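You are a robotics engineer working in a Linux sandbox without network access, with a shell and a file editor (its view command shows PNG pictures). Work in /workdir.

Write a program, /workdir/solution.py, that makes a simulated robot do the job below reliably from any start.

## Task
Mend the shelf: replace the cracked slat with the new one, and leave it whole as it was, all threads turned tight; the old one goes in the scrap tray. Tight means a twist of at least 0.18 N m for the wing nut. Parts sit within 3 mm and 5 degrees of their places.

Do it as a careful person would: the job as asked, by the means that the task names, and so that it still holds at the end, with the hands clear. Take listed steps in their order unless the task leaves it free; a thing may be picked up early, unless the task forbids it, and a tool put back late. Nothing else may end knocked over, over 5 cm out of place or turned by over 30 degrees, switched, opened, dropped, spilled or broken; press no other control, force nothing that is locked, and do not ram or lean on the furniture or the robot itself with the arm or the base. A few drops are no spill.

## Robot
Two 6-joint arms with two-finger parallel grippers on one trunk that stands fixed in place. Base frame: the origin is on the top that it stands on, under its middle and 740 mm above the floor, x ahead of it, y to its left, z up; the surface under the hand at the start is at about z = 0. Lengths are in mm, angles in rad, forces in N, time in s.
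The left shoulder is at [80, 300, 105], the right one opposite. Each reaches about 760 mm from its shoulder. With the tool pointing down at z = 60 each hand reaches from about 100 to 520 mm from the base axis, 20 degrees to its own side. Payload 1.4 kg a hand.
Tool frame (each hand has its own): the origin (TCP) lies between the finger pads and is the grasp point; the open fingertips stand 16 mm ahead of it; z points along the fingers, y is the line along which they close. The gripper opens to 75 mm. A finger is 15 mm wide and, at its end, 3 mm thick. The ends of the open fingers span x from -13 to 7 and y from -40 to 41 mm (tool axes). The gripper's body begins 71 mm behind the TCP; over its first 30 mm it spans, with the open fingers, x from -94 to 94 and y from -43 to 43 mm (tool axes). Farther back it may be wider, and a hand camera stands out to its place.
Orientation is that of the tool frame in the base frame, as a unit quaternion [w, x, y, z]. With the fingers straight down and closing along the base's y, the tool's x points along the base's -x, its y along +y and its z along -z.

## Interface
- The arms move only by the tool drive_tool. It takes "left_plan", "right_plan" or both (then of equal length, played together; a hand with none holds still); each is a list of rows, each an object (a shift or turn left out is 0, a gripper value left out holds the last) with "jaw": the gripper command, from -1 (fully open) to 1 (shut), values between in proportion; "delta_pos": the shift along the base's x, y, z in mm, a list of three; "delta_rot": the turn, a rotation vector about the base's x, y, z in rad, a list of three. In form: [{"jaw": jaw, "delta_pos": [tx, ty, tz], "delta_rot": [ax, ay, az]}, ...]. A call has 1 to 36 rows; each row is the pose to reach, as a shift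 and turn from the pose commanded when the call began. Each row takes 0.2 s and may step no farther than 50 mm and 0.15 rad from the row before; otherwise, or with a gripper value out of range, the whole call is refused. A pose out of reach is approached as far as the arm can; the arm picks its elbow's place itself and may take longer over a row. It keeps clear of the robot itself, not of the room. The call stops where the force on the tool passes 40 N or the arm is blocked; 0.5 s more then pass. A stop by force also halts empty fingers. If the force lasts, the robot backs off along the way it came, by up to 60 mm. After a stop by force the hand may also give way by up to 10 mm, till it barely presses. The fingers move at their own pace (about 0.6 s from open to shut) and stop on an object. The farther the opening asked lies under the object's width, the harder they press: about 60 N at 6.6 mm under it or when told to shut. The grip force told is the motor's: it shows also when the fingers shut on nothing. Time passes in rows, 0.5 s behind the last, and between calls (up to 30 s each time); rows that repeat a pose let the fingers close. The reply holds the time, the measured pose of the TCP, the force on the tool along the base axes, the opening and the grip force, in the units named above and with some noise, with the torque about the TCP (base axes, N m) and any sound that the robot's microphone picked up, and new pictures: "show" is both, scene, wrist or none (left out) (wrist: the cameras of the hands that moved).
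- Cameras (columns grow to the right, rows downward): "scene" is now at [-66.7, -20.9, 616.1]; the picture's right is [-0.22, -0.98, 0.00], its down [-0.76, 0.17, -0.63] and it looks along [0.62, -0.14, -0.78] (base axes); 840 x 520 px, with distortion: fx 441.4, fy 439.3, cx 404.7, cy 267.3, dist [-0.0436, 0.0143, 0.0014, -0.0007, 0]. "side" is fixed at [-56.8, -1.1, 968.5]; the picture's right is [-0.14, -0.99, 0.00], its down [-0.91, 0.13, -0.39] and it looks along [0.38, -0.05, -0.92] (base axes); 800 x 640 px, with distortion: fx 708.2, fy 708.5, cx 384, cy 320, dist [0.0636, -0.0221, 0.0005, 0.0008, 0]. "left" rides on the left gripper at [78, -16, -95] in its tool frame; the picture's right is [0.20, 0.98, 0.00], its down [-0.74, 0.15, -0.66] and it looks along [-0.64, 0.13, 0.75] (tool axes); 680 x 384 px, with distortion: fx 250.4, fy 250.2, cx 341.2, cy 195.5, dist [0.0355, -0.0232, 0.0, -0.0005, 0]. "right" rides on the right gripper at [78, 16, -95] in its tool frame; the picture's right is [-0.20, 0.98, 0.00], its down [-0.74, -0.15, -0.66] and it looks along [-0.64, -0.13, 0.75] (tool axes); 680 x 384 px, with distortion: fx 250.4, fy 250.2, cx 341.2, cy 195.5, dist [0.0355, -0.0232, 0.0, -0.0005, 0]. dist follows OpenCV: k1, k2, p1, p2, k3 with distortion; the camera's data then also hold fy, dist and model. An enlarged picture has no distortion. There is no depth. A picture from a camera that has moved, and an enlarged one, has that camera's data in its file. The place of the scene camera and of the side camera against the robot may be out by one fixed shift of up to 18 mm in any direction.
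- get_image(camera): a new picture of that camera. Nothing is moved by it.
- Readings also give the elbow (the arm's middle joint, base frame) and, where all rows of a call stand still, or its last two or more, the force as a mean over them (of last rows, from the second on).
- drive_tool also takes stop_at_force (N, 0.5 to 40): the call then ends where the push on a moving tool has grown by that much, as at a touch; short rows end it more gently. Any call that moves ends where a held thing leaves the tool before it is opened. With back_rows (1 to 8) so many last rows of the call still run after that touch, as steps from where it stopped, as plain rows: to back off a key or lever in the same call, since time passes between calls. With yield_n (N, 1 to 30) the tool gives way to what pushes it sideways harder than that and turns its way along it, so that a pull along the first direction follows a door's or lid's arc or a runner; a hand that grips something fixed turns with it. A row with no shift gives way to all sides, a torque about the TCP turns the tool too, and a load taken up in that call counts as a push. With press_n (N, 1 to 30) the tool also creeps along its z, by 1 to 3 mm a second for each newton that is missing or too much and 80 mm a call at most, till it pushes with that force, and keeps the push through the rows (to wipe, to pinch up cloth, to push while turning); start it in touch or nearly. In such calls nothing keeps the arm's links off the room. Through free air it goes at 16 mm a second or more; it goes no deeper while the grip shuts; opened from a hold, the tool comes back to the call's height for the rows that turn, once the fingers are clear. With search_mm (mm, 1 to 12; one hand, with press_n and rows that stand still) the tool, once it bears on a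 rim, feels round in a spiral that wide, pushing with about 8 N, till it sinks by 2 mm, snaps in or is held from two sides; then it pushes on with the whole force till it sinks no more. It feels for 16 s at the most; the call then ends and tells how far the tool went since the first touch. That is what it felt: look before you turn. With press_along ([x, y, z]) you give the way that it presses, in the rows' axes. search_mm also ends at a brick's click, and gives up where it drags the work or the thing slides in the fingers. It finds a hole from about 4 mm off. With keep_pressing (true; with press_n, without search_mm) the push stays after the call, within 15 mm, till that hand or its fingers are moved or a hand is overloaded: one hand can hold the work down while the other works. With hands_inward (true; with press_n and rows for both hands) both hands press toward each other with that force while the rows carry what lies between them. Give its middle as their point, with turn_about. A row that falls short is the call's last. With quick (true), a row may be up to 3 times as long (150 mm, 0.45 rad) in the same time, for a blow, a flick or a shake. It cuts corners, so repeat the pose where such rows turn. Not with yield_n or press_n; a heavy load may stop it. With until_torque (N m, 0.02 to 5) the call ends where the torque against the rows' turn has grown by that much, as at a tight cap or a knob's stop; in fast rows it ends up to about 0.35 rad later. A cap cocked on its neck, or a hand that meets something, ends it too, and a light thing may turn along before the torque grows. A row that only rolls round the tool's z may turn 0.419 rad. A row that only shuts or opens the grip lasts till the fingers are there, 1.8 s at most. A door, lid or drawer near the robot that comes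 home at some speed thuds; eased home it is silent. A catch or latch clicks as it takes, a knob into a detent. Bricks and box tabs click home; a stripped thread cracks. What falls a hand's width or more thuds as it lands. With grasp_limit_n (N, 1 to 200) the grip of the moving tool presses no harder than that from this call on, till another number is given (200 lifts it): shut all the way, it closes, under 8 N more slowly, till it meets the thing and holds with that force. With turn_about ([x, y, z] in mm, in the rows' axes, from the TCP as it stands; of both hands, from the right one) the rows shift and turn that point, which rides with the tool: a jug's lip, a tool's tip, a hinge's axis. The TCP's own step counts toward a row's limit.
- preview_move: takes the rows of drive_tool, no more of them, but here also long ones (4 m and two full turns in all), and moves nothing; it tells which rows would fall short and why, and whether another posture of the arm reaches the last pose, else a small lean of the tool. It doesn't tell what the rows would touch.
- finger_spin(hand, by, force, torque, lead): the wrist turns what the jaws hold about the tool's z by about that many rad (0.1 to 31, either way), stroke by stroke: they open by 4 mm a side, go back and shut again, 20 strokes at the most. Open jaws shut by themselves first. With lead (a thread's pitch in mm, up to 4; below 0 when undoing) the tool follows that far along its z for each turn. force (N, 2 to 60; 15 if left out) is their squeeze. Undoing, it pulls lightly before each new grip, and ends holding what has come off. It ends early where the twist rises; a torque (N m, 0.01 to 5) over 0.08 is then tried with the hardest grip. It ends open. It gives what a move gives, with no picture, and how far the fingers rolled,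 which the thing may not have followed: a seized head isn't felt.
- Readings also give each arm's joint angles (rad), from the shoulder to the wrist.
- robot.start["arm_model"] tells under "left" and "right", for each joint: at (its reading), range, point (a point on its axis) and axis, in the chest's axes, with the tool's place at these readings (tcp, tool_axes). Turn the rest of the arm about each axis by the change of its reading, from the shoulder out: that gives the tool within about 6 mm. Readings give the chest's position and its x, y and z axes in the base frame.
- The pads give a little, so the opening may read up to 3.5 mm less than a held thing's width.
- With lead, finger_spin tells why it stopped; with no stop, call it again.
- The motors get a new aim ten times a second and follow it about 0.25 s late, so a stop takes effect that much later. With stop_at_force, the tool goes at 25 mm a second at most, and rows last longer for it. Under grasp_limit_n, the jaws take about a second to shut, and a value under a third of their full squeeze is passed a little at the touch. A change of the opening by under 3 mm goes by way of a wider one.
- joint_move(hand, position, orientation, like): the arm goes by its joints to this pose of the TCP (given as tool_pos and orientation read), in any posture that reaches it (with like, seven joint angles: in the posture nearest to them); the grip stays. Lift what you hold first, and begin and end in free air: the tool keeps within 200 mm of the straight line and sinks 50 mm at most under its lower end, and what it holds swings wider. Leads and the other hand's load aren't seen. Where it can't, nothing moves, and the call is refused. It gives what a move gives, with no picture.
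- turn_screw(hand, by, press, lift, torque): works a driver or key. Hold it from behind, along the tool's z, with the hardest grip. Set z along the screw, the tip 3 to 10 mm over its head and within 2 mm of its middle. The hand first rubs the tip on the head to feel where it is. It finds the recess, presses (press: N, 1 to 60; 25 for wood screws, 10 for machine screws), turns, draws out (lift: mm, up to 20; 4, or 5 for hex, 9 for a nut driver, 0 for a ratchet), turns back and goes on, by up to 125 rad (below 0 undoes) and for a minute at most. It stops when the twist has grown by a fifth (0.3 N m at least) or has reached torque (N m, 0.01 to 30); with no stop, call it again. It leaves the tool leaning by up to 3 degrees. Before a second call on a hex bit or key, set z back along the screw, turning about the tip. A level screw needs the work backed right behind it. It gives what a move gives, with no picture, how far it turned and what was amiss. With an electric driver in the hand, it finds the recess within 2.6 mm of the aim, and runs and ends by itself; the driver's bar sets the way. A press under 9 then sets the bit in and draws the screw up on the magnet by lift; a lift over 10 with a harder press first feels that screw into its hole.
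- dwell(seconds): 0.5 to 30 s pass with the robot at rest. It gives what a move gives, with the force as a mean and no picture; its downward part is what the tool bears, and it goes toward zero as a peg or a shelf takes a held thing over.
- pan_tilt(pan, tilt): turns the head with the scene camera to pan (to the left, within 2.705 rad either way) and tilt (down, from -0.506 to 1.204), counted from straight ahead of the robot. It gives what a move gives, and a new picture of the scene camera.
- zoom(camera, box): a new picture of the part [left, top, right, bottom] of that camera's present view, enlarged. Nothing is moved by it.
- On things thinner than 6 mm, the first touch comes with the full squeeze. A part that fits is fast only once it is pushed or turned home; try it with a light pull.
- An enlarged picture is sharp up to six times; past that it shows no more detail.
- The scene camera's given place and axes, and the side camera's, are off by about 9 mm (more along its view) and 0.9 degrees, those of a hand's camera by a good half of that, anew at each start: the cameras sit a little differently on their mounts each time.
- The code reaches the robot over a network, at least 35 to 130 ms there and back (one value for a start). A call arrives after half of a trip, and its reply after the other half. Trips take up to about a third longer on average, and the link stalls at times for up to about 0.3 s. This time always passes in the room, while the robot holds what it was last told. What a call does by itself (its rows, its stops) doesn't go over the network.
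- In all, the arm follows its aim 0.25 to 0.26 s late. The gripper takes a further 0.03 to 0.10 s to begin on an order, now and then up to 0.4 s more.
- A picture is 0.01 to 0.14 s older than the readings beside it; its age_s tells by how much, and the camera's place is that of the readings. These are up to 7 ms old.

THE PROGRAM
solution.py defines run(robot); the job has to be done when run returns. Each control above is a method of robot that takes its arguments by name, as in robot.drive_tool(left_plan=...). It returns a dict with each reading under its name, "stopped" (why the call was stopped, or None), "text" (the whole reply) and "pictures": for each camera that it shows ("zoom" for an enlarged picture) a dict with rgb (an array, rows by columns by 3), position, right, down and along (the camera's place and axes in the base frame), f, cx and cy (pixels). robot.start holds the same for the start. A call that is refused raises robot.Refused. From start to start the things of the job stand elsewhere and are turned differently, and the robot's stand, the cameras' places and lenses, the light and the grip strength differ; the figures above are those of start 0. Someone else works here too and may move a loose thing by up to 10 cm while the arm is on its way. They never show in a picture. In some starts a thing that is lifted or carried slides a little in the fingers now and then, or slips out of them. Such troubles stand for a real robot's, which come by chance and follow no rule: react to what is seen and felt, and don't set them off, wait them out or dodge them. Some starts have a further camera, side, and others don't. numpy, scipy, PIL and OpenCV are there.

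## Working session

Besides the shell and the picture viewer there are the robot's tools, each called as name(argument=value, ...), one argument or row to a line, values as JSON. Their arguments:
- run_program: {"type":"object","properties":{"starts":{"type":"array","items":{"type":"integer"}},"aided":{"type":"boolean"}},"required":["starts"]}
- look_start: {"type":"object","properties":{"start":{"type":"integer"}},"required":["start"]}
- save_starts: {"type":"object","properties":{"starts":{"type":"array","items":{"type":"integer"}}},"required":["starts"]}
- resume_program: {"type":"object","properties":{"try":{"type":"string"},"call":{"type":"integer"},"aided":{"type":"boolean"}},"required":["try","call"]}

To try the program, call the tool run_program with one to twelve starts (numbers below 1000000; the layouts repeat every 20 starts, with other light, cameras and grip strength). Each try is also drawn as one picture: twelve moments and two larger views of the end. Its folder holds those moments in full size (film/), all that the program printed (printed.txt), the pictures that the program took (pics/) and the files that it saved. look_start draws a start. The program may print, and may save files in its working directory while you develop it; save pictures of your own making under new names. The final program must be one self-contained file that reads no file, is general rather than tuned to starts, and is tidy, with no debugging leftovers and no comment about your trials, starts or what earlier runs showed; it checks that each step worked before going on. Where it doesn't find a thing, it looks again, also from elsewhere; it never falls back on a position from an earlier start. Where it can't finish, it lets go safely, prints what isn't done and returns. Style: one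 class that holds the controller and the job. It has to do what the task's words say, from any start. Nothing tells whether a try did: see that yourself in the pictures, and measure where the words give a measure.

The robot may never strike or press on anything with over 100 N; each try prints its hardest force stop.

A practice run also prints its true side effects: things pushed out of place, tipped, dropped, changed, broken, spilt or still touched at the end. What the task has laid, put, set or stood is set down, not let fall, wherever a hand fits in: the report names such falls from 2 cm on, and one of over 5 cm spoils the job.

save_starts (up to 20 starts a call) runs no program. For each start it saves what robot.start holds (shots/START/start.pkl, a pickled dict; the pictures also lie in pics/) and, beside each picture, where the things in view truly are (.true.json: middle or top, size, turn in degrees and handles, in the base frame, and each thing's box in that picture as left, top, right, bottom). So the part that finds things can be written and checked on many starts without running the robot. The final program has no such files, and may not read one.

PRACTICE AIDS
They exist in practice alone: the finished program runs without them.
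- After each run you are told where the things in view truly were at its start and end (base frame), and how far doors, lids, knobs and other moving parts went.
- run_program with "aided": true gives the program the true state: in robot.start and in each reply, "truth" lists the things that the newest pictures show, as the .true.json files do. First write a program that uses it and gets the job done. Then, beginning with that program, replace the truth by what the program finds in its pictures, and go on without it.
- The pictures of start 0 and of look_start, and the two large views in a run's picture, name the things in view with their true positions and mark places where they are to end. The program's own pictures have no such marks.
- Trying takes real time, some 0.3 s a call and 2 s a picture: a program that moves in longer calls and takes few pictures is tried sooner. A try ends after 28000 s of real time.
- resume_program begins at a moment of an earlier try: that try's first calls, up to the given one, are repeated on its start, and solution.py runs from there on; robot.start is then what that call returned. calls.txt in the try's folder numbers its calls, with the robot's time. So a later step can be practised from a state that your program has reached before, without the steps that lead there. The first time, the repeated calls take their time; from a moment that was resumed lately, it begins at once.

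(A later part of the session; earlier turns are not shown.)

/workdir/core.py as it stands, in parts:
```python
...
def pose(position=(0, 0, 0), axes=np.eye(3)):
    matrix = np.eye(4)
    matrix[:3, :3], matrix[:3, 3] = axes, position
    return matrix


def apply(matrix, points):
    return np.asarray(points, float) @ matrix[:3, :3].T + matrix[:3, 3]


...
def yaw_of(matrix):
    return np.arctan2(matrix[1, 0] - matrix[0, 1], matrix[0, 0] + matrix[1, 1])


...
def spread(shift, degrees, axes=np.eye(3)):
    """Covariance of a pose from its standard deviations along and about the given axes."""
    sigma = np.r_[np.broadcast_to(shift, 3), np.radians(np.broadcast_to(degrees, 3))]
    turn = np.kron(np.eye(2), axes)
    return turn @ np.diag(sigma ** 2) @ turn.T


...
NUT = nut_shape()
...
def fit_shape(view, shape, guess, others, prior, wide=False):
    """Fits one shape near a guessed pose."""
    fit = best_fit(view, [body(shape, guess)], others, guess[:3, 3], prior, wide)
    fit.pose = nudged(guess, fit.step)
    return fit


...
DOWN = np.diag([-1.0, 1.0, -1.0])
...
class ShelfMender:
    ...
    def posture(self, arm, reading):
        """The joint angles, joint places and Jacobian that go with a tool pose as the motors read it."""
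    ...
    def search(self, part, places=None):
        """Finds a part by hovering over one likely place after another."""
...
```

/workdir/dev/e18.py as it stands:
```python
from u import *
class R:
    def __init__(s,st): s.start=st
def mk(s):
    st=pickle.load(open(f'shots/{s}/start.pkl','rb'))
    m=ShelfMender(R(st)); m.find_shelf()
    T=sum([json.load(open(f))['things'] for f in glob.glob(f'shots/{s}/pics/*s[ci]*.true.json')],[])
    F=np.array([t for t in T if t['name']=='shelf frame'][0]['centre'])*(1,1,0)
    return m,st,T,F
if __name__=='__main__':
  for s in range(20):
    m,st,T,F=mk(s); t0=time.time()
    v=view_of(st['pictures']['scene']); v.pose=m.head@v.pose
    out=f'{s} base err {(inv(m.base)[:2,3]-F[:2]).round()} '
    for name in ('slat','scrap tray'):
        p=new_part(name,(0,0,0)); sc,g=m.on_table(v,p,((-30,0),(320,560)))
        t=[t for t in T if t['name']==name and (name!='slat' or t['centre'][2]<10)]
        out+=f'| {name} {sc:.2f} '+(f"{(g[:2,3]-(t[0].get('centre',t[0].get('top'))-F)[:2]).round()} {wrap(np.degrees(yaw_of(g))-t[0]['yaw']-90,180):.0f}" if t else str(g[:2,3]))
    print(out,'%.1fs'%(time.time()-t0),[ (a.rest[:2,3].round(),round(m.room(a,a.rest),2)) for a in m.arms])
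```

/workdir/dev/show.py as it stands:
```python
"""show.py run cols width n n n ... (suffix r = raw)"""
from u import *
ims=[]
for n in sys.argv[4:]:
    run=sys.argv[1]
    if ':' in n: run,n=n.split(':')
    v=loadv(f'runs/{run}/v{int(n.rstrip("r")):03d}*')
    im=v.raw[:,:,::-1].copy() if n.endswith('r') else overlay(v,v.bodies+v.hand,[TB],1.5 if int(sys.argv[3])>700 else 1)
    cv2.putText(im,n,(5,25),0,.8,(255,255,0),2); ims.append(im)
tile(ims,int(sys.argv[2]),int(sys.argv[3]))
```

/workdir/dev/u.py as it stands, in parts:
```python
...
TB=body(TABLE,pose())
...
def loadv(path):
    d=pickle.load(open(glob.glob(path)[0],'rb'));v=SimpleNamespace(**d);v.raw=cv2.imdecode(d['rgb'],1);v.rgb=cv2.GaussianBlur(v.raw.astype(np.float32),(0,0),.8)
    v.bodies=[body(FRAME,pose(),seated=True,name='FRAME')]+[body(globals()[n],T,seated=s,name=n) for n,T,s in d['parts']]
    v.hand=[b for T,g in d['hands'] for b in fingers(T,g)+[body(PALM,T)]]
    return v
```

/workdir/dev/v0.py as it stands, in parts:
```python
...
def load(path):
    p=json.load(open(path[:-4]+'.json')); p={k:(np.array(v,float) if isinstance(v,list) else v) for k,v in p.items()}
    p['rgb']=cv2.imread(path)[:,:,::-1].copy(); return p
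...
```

run_program(
  starts=[10],
  aided=true,
)

```text
start 10: the program ran to its end; ended at 47 s after 200 calls; force stops 0; side effects: none; picture: runs/010_start10/film.png
truly, at the start (base frame, mm): slat middle [278.0, 52.0, 26.0], turned -90.0 degrees; slat middle [278.0, -14.0, 26.0], turned -90.0 degrees; slat middle [411.0, -307.0, 6.0], turned 93.0 degrees; slat middle [278.0, -146.0, 26.0], turned -90.0 degrees; holding batten middle [184.0, -47.0, 39.0], turned -90.0 degrees; spacer collar middle [184.0, -47.0, 50.0], turned -90.0 degrees; holding batten middle [372.0, -47.0, 39.0], turned -90.0 degrees; spacer collar middle [372.0, -47.0, 50.0], turned -90.0 degrees; wing nut middle [184.0, -47.0, 64.0], turned -90.0 degrees; wing nut middle [372.0, -47.0, 64.0], turned -90.0 degrees; cracked slat middle [278.0, -80.0, 26.0], turned -90.0 degrees; scrap top [283.0, 333.0, 4.0], turned -90.0 degrees; scrap tray middle [283.0, 333.0, 18.0], turned -90.0 degrees; shelf frame middle [278.0, -47.0, 32.0], turned -90.0 degrees; leaflet middle [534.0, -16.0, 133.0], turned -87.0 degrees
truly, at the end (base frame, mm): slat middle [278.0, 52.0, 26.0], turned -90.0 degrees; slat middle [278.0, -14.0, 26.0], turned -90.0 degrees; slat middle [411.0, -307.0, 6.0], turned 93.0 degrees; slat middle [278.0, -146.0, 26.0], turned -90.0 degrees; holding batten middle [184.0, -47.0, 39.0], turned -90.0 degrees; spacer collar middle [184.0, -47.0, 50.0], turned -90.0 degrees; holding batten middle [372.0, -47.0, 39.0], turned -90.0 degrees; spacer collar middle [372.0, -47.0, 50.0], turned -90.0 degrees; wing nut middle [184.0, -47.0, 64.0], turned -90.0 degrees; wing nut middle [372.0, -47.0, 64.0], turned -90.0 degrees; cracked slat middle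 [278.0, -80.0, 26.0], turned -90.0 degrees; scrap top [283.0, 333.0, 4.0], turned -90.0 degrees; scrap tray middle [283.0, 333.0, 18.0], turned -90.0 degrees; shelf frame middle [278.0, -47.0, 32.0], turned -90.0 degrees; leaflet middle [534.0, -16.0, 133.0], turned -87.0 degrees
```

```bash
cd /workdir; grep -v '^left_\|^right_\|^chest\|^head' runs/010_start10/log.txt | cut -c1-500; python3 - <<'EOF'
import pickle
o=pickle.load(open('runs/010_start10/prev.pkl','rb'))
for k,_,t in o:
    if k in (('foot',0,0,10,80),('post',0,0,10,7)): print(k,t[:1200],'\n')
EOF
```

```text
3 39s (150, -150, 100) [ 152.8 -152.6  100.8] time: 39.8
right joints allow a turn about the tool's z of: [3.142, -1.222]
4 43s (125, 250, 100) [125.  246.7 100.9] time: 43.2
right joints allow a turn about the tool's z of: [0.873, -3.316]
5 44s (125, 250, 100) [124.9 246.7 100.9] time: 44.0
right joints allow a turn about the tool's z of: [0.873, -3.316]
6 46s (220, 0, 100) [217.5  -2.6  99.2] time: 46.5
right joints allow a turn about the tool's z of: [2.269, -2.094]
('foot', 0, 0, 10, 80) right hand would fall short: row 18, 19, 20, 21, 22, 23, 24, 25 (row 18: the arm would meet the robot's body; short by 11.0 mm and 0.0 rad; no clear posture reaches the last pose from here) 

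('post', 0, 0, 10, 7) right hand would fall short: row 18, 19, 20, 21, 22, 23, 24, 25 (row 18: the arm would meet the robot's body; short by 6.0 mm and 0.0 rad; no clear posture reaches the last pose from here; it does with the tool turned by [-0.262, 0.0, -0.052] rad about the base axes) 
```

```bash
cd /workdir && python3 - <<'EOF'
import pickle,re,collections
o=pickle.load(open('runs/010_start10/prev.pkl','rb'))
T=collections.defaultdict(list); why=collections.Counter()
for k,_,t in o:
    m=re.search(r'\(row (\d+): ([^;]*); short by ([\d.]+)',t)
    if m:
        why[m[2]]+=1
        s='%3d%s'%(310-10*int(m[1])+(float(m[3]) if int(m[1])>1 else 0),'B' if 'body' in m[2] else 'j')
    else: s='  - '
    T[(k[0],k[1],k[3],k[4])].append(s)
for k,v in T.items(): print('%-24s'%str(k),' '.join(v))
print(why)
EOF
```

```text
('foot', 0, -20, 7)      127B  99B  70B  92B 120B 124B 119B 102B 121B
('foot', 0, -20, 80)     118B 105B  92B 300j 300j 300j  93B 105B 116B
('foot', 0, -20, 130)    140j 300j 300j 300j 300j 300j 300j 300j 139j
('foot', 0, 10, 7)       133B 131B 114B 146B 188B 184B 127B 129B 134B
('foot', 0, 10, 80)      117B 117B 103B  79B 141B 136B 106B 118B 118B
('foot', 0, 10, 130)     147j 105j  85B  71j  69j  71j  89j 107j 150j
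('foot', 0, 30, 7)       171j 134B 128B 171B 209B 200B 147B 131B 181j
('foot', 0, 30, 80)      171j 125B 115B  91B 204B 194B 117B 126B 181j
('foot', 0, 30, 130)     300j 140j 102j  76j 113B  78j 105j 141j 300j
('foot', 50, -20, 7)     129B 100B  65B  95B 121B 126B 131B 145B 171B
('foot', 50, -20, 80)    119B 107B  94B 300j 300j 300j  95B 106B 119B
('foot', 50, -20, 130)   140j 300j 300j 300j 300j 300j 300j 300j 140j
('foot', 50, 10, 7)      146B 133B 115B 148B 189B 185B 145B 141B 153B
('foot', 50, 10, 80)     119B 119B 104B  80B 143B 138B 107B 120B 119B
('foot', 50, 10, 130)    148j 106j  86j  72j  70j  73j  92j 108j 151j
('foot', 50, 30, 7)      171j 152B 129B 225B 223B 200B 155B 139B 181j
('foot', 50, 30, 80)     171j 126B 116B  92B 205B 194B 120B 128B 181j
('foot', 50, 30, 130)    300j 140j 104j  77j 116B  80j 107j 144j 300j
('post', 0, 10, 7)       142j  67B 136B 130B  93B 106B 105B 130B
('post', 0, 10, 80)      142j   -  109B 105B   -   75B  75B  94B
('post', 0, 30, 7)       221j  89B 180B 173B 111B 115B 104B  93B
('post', 0, 30, 80)      221j  82j 152B 130B  74B  77B  75B   - 
Counter({"the arm would meet the robot's body": 121, 'joint 4 at its end (1 is at the shoulder)': 57, 'joint 6 at its end (1 is at the shoulder)': 13})
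```

```bash
cd /workdir && grep -rhi "short" runs/00[1-4]*/*.txt | cut -c1-300 | sort | uniq | head -5; for s in 10 15; do grep -n 'nut v.* False' runs/009_start$s/log.txt | cut -c1-170; done; dev/L 009_start7 700 935 | grep -v 'nut v\|grasp' | cut -c1-150 | head -70
```

```text
{'stopped': None, 'text': 'right hand would fall short: row 1 (row 1: joint 4 at its end (1 is at the shoulder); short by 89.0 mm and 0.0 rad; no clear posture reaches the last pose from here; it does with the tool turned by [0.192, -0.192, 0.0] rad about the base axes)', 'right hand would fall shor
749:720 1806s     nut v231 False 0.36/41 0.35/40 0.35/40 [94.3 -0.3 55.2 y118.0 t0.5] true [94. -1. 54.] y118 t0
825:810 2032s     nut v255 False 0.58/60 0.47/49 0.40/41 [-95.7 -0.2 58.4 y131.2 t0.5] true [-95.  -1.  58.] y131 t0
562:525 1306s     nut v166 False 0.39/28 0.37/33 0.37/33 [94.0 -0.0 61.4 y-1.4 t0.0] true [94.  1. 61.] y-11 t0
702 1673s     fit v229 collar True 0.96/68 [-94.2 -0.0 46.7 y-0.1 t0.6] true [-94.   0.  46.] y-2 t0
702 1673s == checkpoint 19
702 1673s  > fasten wing nut
702 1673s   > set_aside wing nut
702 1673s   > start_nut wing nut
702 1673s    > pick wing nut
706 1687s      fit v231 wing nut True 0.84/122 [-38.2 -250.8 -0.4 y-0.7 t0.6] true [ -39. -251.    0.] y-1 t0
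707 1690s     < reach None [-0.5 -0.1 -1.2  0.   0.3 -0.1]
708 1694s     < ease None [ 2.7 -0.   2.1 -0.1 -0.6  0.1] gap 30.8 F [-1.   0.2  0.3] Tz -0.01
710 1694s      fit v233 wing nut True 0.92/138 [-38.4 -250.9 -0.4 y-0.6 t0.6] true [ -39. -251.    0.] y-1 t0
712 1700s     < reach None [-0.4  0.2 -0.1  0.   0.2 -0.3]
714 1704s      < ease None [-1.4 -0.6 -2.3 -0.   0.4  0.2][-40.2 -251.3 11.2 y-0.4 t0.3] true [ -41. -252.   12.] y-1 t0 gap 14.4 F [ 2.7 -0.2 -0.1] T
715 1704s     < lifts True [-40.2 -251.4 11.1 y-0.5 t0.2] true [ -41. -252.   12.] y-1 t0 gap 14.4 F [ 2.7 -0.2 -0.1] Tz 0.00
718 1707s      fit v236 wing nut True 0.87/111 [-40.5 -251.0 67.0 y-0.6 t0.5] true [ -41. -251.   67.] y-1 t0
718 1707s    < hoist None [-40.5 -251.0 67.0 y-0.6 t0.5] true [ -41. -251.   67.] y-1 t0 gap 14.4 F [ 0.6  0.5 -2.7] Tz -0.01
721 1713s      fit v238 wing nut True 0.94/118 [96.1 2.7 73.6 y22.5 t0.3] true [96.  0. 74.] y22 t1
721 1713s    < carry None [96.1 2.7 73.6 y22.5 t0.3] true [96.  0. 74.] y22 t1 gap 14.4 F [-1.1 -0.7  0.2] Tz 0.02
724 1722s    < reach None [-2.1 -2.3  1.  -0.5  0.5 -0.1]
725 1725s    < ease None [ 0.1 -0.8  6.7  0.3 -0.4  0. ][94.3 -0.7 63.2 y22.5 t0.5] true [94. -4. 63.] y22 t1 gap 14.4 F [-0.1 -1.2  1.2] Tz -0.02
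726 1725s     look v239 r x2.0 False 0.32/261 0.40/288 [-0.3 -0.4  0.2  0.  -0.   0. ]
727 1725s     fit v240 wing nut True 0.94/120 [93.9 -1.1 63.3 y22.5 t1.0] true [94. -4. 63.] y22 t1
728 1733s    < jiggle None [94.8 0.9 60.8 y22.6 t0.6] true [94. -1. 61.] y22 t0 gap 14.4 F [-3.4 -1.8 -1.2] Tz -0.04
730 1742s    < ease None [-0.1 -0.   5.1 -0.2 -0.2  0.1][94.7 0.9 60.5 y-97.3 t0.8] true [94. -1. 61.] y263 t0 gap 14.4 F [ 0.1 -1.8  1.3] Tz -0.02
731 1745s     < ease None [ 1.3  0.7 -8.3 -0.5  1.  -0.5][95.7 1.4 61.1 y-97.8 t1.3] true [95.  0. 61.] y262 t0 gap 14.5 F [ 3.8  3.3 -2.5] Tz -0.03
732 1748s     < ease None [ 1.3  0.5  0.4 -0.2  0.1 -0. ][96.0 1.3 60.8 y-97.3 t1.0] true [95.  0. 61.] y262 t0 gap 14.5 F [ 1.7  0.7 -0.7] Tz -0.01
732 1748s    < lifts False [96.0 1.3 60.8 y-97.3 t1.0] true [95.  0. 61.] y262 t0 gap 14.5 F [ 1.7  0.7 -0.7] Tz -0.01
733 1749s   > tighten wing nut
743 1773s    < twist None -112 [94.7 0.0 61.2 y153.4 t0.6] true [94. -1. 61.] y151 t0 gap 39.6 F [-4.9 -3.6  0.6] Tz 0.12
750 1791s    < twist None -115 [94.5 1.4 60.9 y36.9 t0.2] true [94. -1. 60.] y40 t0 gap 14.6 F [-3.2 -0.5  1.3] Tz 0.06
755 1801s    < twist None -66 [92.8 1.6 60.5 y-26.4 t0.4] true [94. -1. 60.] y-28 t0 gap 39.7 F [-8.3 -5.7  0.1] Tz 0.06
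762 1820s    < twist None -116 [94.3 1.6 60.3 y-142.4 t0.2] true [94. -1. 60.] y218 t0 gap 14.8 F [-5.9 -4.6  0.6] Tz 0.08
767 1830s    < twist None -67 [93.0 1.4 59.3 y151.4 t0.5] true [94.  0. 59.] y151 t0 gap 39.9 F [-0.1 -2.4  0.5] Tz 0.08
778 1854s    < twist None -113 [93.9 1.2 59.1 y38.2 t0.2] true [94.  0. 59.] y40 t0 gap 15.0 F [-9.8 -6.5 -0.6] Tz 0.07
783 1865s    < twist None -68 [92.7 2.0 59.0 y-27.1 t0.3] true [94.  0. 59.] y-28 t0 gap 39.8 F [-7.4 -5.5  0.7] Tz 0.05
792 1887s    < twist None -115 [92.8 3.2 58.4 y-142.5 t0.8] true [94.  0. 58.] y218 t0 gap 14.6 F [-8.5 -6.6  0.1] Tz 0.08
797 1898s    < twist None -67 [92.7 1.4 58.0 y152.0 t0.5] true [94.  0. 58.] y151 t0 gap 39.8 F [-7.6 -5.7  1.3] Tz 0.05
804 1915s    < twist None -114 [93.4 1.9 57.7 y38.6 t0.5] true [94.  0. 58.] y39 t0 gap 14.5 F [-7.  -3.9 -0.8] Tz 0.08
811 1930s    < twist None -68 [93.0 1.4 58.0 y-28.3 t0.4] true [93.  0. 57.] y-29 t0 gap 39.8 F [-3.  -3.2 -0.5] Tz 0.03
816 1943s    < twist None -114 [93.6 2.2 57.3 y-141.8 t0.5] true [93.  0. 57.] y218 t0 gap 14.6 F [-5.6 -4.6 -0.1] Tz 0.15
821 1953s    < twist None -68 [93.0 2.1 57.0 y150.2 t0.4] true [94.  1. 57.] y150 t0 gap 39.9 F [-11.4  -7.8  -0.6] Tz 0.05
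828 1971s    < twist None -112 [93.3 2.0 56.8 y39.2 t0.3] true [94.  0. 56.] y39 t0 gap 14.5 F [-6.6 -3.6 -0.3] Tz 0.08
833 1982s    < twist None -69 [94.2 0.6 57.0 y-29.3 t0.5] true [94.  0. 56.] y-30 t0 gap 39.9 F [6.7 4.  1.5] Tz 0.12
840 1999s    < twist None -113 [93.4 2.1 56.1 y-140.9 t0.8] true [94.  0. 56.] y219 t0 gap 14.9 F [-6.9 -4.5  0.1] Tz 0.08
847 2013s    < twist None -69 [93.0 2.2 55.9 y149.8 t0.8] true [94.  1. 56.] y150 t0 gap 39.8 F [-9.9 -7.5  0. ] Tz 0.09
852 2027s    < twist None -112 [93.0 2.6 56.3 y38.6 t0.8] true [94.  1. 55.] y39 t0 gap 14.6 F [5.2 2.8 0.7] Tz 0.11
857 2038s    < twist None -68 [93.0 1.3 55.2 y-29.4 t0.4] true [94.  1. 55.] y-30 t0 gap 39.9 F [-12.9  -9.9  -1. ] Tz 0.07
866 2058s    < twist None -113 [92.8 2.0 55.0 y-141.7 t0.3] true [94.  1. 55.] y220 t0 gap 14.8 F [-6.5 -4.9  0.5] Tz 0.10
873 2072s    < twist None -68 [92.5 1.4 54.5 y151.7 t0.7] true [94.  0. 54.] y151 t0 gap 39.6 F [-8.1 -6.5 -5.3] Tz 0.03
880 2090s    < twist None -114 [93.8 2.2 54.6 y39.0 t0.7] true [94.  0. 54.] y39 t0 gap 14.5 F [ 5.1  2.7 -0.3] Tz 0.06
885 2102s    < twist None -69 [92.6 3.0 53.9 y-29.2 t0.7] true [94.  1. 54.] y-29 t0 gap 39.9 F [-10.7  -7.9  -0.9] Tz 0.23
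888 2110s     look v283 r x2.2 False 0.41/279 0.42/313 [-0.1 -0.1  0.2 -0.  -0.1  0. ]
892 2115s    !! drive_tool stopped in row 3 (right hand): the torque grew by the amount asked; the commanded pose is now the measured one []
892 2117s    < twist stopped in row 3 (right hand): the torque grew by the amount asked; the commanded pose is now the measured one -113 [93.6 0.8 54.
930 2165s    < draw_tight True [91.2 1.3 54.3 y-133.8 t0.3] true [94.  0. 53.] y231 t0 gap 15.0 F [-4.3 -3.1  0.1] Tz 0.18
933 2171s == checkpoint 20
933 2171s  > fasten wing nut
933 2171s   > set_aside wing nut
933 2171s   > start_nut wing nut
933 2171s    > pick wing nut
```

```bash
cd /workdir && for s in 7 10 5 15; do echo $s $(grep -c 'look v.*True' runs/009_start$s/log.txt) $(grep 'look v.*False' runs/009_start$s/log.txt | awk '{printf "%s:%s ", $4,$8}'); done; dev/L 009_start10 716 724; dev/L 009_start10 806 812;  dev/L 009_start15 520 527; python3 dev/show.py 009_start10 2 640 231 255 009_start15:166 009_start7:239
```

```text
7 261 v10:0.00/0 v29:0.86/40 v31:0.80/30 v136:0.00/0 v138:0.49/155 v144:0.92/38 v145:0.00/0 v146:0.00/0 v147:0.00/0 v148:0.00/0 v239:0.32/261 v283:0.41/279 v289:0.59/36
10 187 v9:0.00/0 v11:0.00/0 v13:0.00/0 v39:0.29/252 v60:0.00/0 v62:0.00/0 v84:0.79/24 v105:0.93/40 v107:0.86/54 v143:0.70/36 v145:1.00/10 v147:0.78/18 v148:0.61/58 v158:0.63/27 v160:0.61/36 v191:0.39/237 v206:0.00/0 v208:0.00/0 v210:0.00/0 v211:0.00/0 v235:0.77/45 v240:0.87/36 v250:0.41/291 v253:0.42/306 v265:0.41/282
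5 150 v5:0.67/6 v30:0.92/34 v32:0.72/31 v52:0.40/348 v54:0.00/0 v56:0.89/40 v76:0.34/179 v105:0.95/24 v129:0.00/0 v131:0.00/0 v133:0.00/0 v134:0.89/13 v161:0.71/12 v163:0.82/53 v165:0.84/46 v166:0.50/5 v187:0.67/26 v189:0.85/30 v191:0.84/31 v192:0.83/37
15 136 v11:0.00/0 v13:0.00/0 v59:0.00/0 v61:0.00/0 v81:0.95/22 v83:0.00/0 v104:0.96/23 v127:0.00/0 v129:0.00/0 v131:0.00/0 v132:0.91/20 v140:1.00/12 v142:0.00/0 v144:0.00/0 v145:0.79/28 v153:0.00/0 v155:0.00/0 v157:0.00/0 v158:0.00/0 v162:0.33/340 v166:0.23/279 v169:0.39/321 v170:0.32/387 v171:0.33/371 v172:0.28/346 v173:0.33/417 v174:0.36/393 v175:0.30/345 v176:0.30/364 v177:0.32/373 v178:0.31/377 v179:0.35/418 v180:0.31/363 v181:0.23/269 v182:0.38/274 v183:0.39/295 v185:0.00/0 v187:0.00/0 v189:0.00/0 v190:0.00/0 v214:0.41/312 v217:0.42/300
716 1795s    < grasp None [94.4 0.1 55.5 y174.1 t0.1] true [94. -1. 54.] y174 t0 gap 14.7 F [-2.  -1.8 -0.3] Tz 0.01
717 1795s    !! drive_tool stopped in row 9 (right hand): the torque grew by the amount asked; the commanded pose is now the measured one []
717 1800s    < twist stopped in row 9 (right hand): the torque grew by the amount asked; the commanded pose is now the measured one -181 [94.3 -0.3 55.2 y118.0 t0.5] true [94.
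720 1806s     nut v231 False 0.36/41 0.35/40 0.35/40 [94.3 -0.3 55.2 y118.0 t0.5] true [94. -1. 54.] y118 t0
723 1817s     nut v232 True 0.97/92 [93.7 0.4 54.7 y118.1 t0.1] true [94. -1. 54.] y118 t0

806 2021s    < grasp None [-95.1 0.7 58.6 y-116.6 t0.2] true [-95.  -1.  58.] y243 t0 gap 40.3 F [-0.5 -1.3 -0.4] Tz -0.03
807 2025s    < twist None -112 [-95.7 -0.2 58.4 y131.2 t0.5] true [-95.  -1.  58.] y131 t0 gap 40.3 F [ 0.6  1.1 -0.4] Tz 0.08
810 2032s     nut v255 False 0.58/60 0.47/49 0.40/41 [-95.7 -0.2 58.4 y131.2 t0.5] true [-95.  -1.  58.] y131 t0

520 1295s     nut v164 True 0.93/94 [93.4 -0.5 61.2 y-1.7 t0.1] true [94.  1. 61.] y-2 t0
523 1302s     nut v165 True 0.91/89 [94.0 -0.0 61.4 y-1.4 t0.0] true [94.  1. 61.] y-2 t0
525 1306s     look v166 r x2.2 False 0.23/279 0.41/357 [0.  0.6 0.2 0.  0.1 0.2]
525 1306s     nut v166 False 0.39/28 0.37/33 0.37/33 [94.0 -0.0 61.4 y-1.4 t0.0] true [94.  1. 61.] y-11 t0
```

View /workdir/dev/t.png

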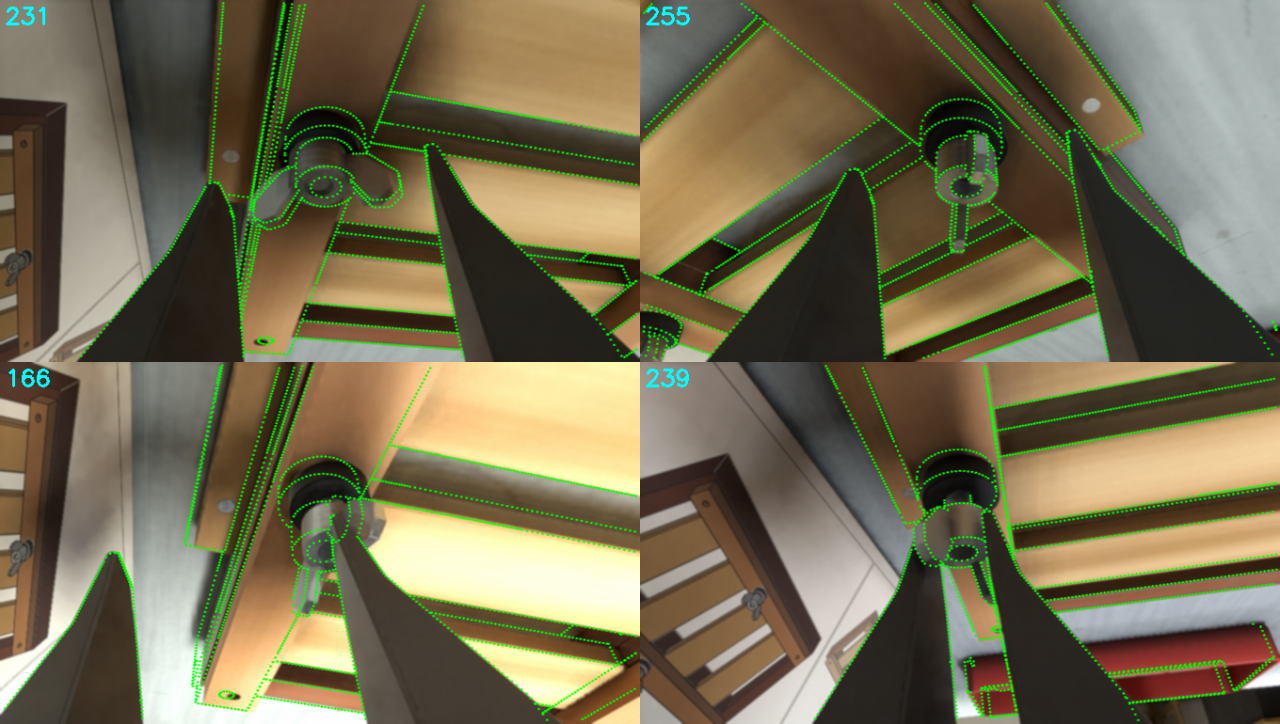

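```bash
cd /workdir && dev/L 009_start15 505 535 | cut -c1-170; cat > dev/e25.py <<'EOF'
from e18 import *
m,st,T,F=mk(15)
a=m.arms[0]
for n in range(162,170):
    try: v=loadv(f'runs/009_start15/v{n}.pkl')
    except: continue
    print(n,np.degrees(m.posture(a,v.readings[0]).angles).round(),apply(v.hands[0][0],(0,0,12)),np.degrees(yaw_of(v.hands[0][0][:3,:3]@DOWN)).round(),v.hands[0][1])
for r,n in (('009_start10',231),('009_start10',255)):
    v=loadv(f'runs/{r}/v{n}.pkl'); nut=v.bodies[v.tag+1]; others=[b for b in v.bodies if b is not nut]+[TB]+v.hand
    for pr in (spread((.4,.4,.8),(.3,.3,8)),spread((1,1,1),(.5,.5,8))):
      for wide in (False,True):
        f=fit_shape(v,NUT,nut.pose,others,pr,wide); print(n,wide,round(f.share,2),f.count,f.pose[:3,3],np.degrees(yaw_of(f.pose)))
EOF
python3 dev/e25.py
```

```text
508 1259s      fit v161 wing nut True 0.94/120 [93.4 0.1 70.5 y-177.8 t0.2] true [92.  1. 69.] y183 t1
508 1259s    < carry None [93.4 0.1 70.5 y-177.8 t0.2] true [92.  1. 69.] y183 t1 gap 14.7 F [-3.4 -3.3 -1.8] Tz 0.02
509 1263s    < reach None [ 0.8  0.2  0.1 -0.  -0.3  0.1]
510 1266s    < ease None [ 1.2  0.4  5.7  0.  -0.3  0. ][95.3 0.4 62.1 y-177.5 t0.3] true [94.  0. 61.] y183 t0 gap 14.7 F [0.6 0.5 3.3] Tz -0.04
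511 1266s     look v162 r x2.0 False 0.33/340 0.40/358 [-0.3 -0.2 -0.   0.   0.   0. ]
512 1266s     fit v163 wing nut True 0.96/124 [95.0 0.3 62.0 y-177.4 t0.4] true [94.  0. 61.] y183 t0
513 1274s    < jiggle None [94.8 0.6 62.1 y-177.7 t0.8] true [94.  0. 61.] y182 t0 gap 14.7 F [2.5 2.7 3.8] Tz -0.01
515 1286s    < ease None [-0.4 -0.3  5.  -0.  -0.5  0.5][94.5 0.4 61.4 y-2.2 t0.5] true [94.  0. 61.] y-2 t0 gap 14.7 F [-1.4 -0.5 -0.1] Tz 0.04
516 1289s     < ease None [-1.1  0.6 -8.5 -0.8  0.7 -0. ][93.2 0.7 61.9 y-2.2 t1.5] true [94.  1. 61.] y-2 t0 gap 14.7 F [-2.9 -1.7 -5.1] Tz -0.09
517 1292s     < ease None [-0.7  0.9  0.2 -0.2  0.2  0.1][93.8 1.2 61.6 y-2.1 t0.8] true [94.  1. 61.] y-2 t0 gap 14.7 F [-0.5 -1.2 -0.9] Tz 0.02
517 1292s    < lifts False [93.8 1.2 61.6 y-2.1 t0.8] true [94.  1. 61.] y-2 t0 gap 14.7 F [-0.5 -1.2 -0.9] Tz 0.02
518 1293s   > tighten wing nut
520 1295s     nut v164 True 0.93/94 [93.4 -0.5 61.2 y-1.7 t0.1] true [94.  1. 61.] y-2 t0
523 1302s     nut v165 True 0.91/89 [94.0 -0.0 61.4 y-1.4 t0.0] true [94.  1. 61.] y-2 t0
525 1306s     look v166 r x2.2 False 0.23/279 0.41/357 [0.  0.6 0.2 0.  0.1 0.2]
525 1306s     nut v166 False 0.39/28 0.37/33 0.37/33 [94.0 -0.0 61.4 y-1.4 t0.0] true [94.  1. 61.] y-11 t0
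529 1317s     nut v167 True 0.98/105 [93.8 -0.0 60.6 y-14.8 t0.1] true [94.  0. 61.] y-15 t0
531 1323s     nut v168 True 0.96/99 [93.8 0.0 61.1 y-14.8 t0.0] true [94.  0. 61.] y-15 t0
532 1325s    < grasp None [93.8 0.0 61.1 y-14.8 t0.0] true [94.  0. 61.] y-15 t0 gap 14.8 F [ 0.  -0.7  0.4] Tz 0.01
533 1331s    < twist None -167 [92.8 0.7 60.5 y178.3 t0.3] true [94.  0. 60.] y178 t0 gap 14.8 F [-3.1 -3.3  0.1] Tz 0.08

162 [ 40.  29.  63. -95.   9.  70.] [95.03  0.14 69.42] 115.0 14.7
163 [ 40.  29.  63. -95.   9.  70.] [95.03  0.14 69.42] 115.0 14.7
164 [  44.   17.   72.  -85.  -10. -118.] [25.2  -4.43 98.82] -70.0 57.6
165 [ 36.  45.  30. -79.   8.  67.] [159.59   0.28 100.68] 107.0 57.6
166 [ 40.  29.  61. -98.   6.  68.] [120.1    4.57  77.22] 112.0 57.5
167 [  38.   20.   72. -106.    2.  -21.] [67.86 -0.65 84.37] 22.0 57.7
168 [ 40.  29.  63. -98.   8.  53.] [94.33  0.08 66.69] 97.0 57.7
169 [ 41.  29.  63. -96.   9.  66.] [93.31  0.85 66.5 ] 111.0 58.5
231 False 0.4 45 [94.79 -0.15 55.37] 111.94940894645949
231 True 0.4 45 [94.82 -0.14 55.33] 112.20503402399378
231 False 0.9 104 [96.22  0.39 54.68] 118.4383405757747
231 True 0.89 103 [96.22  0.37 54.69] 118.42330751628683
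255 False 0.97 100 [-95.73  -0.09  59.06] 131.1976317323438
255 True 0.97 100 [-95.73  -0.09  59.06] 131.1934363342122
255 False 0.97 100 [-95.76  -0.1   59.1 ] 131.20205377516575
255 True 0.97 100 [-95.77  -0.11  59.11] 131.20519153793387
```

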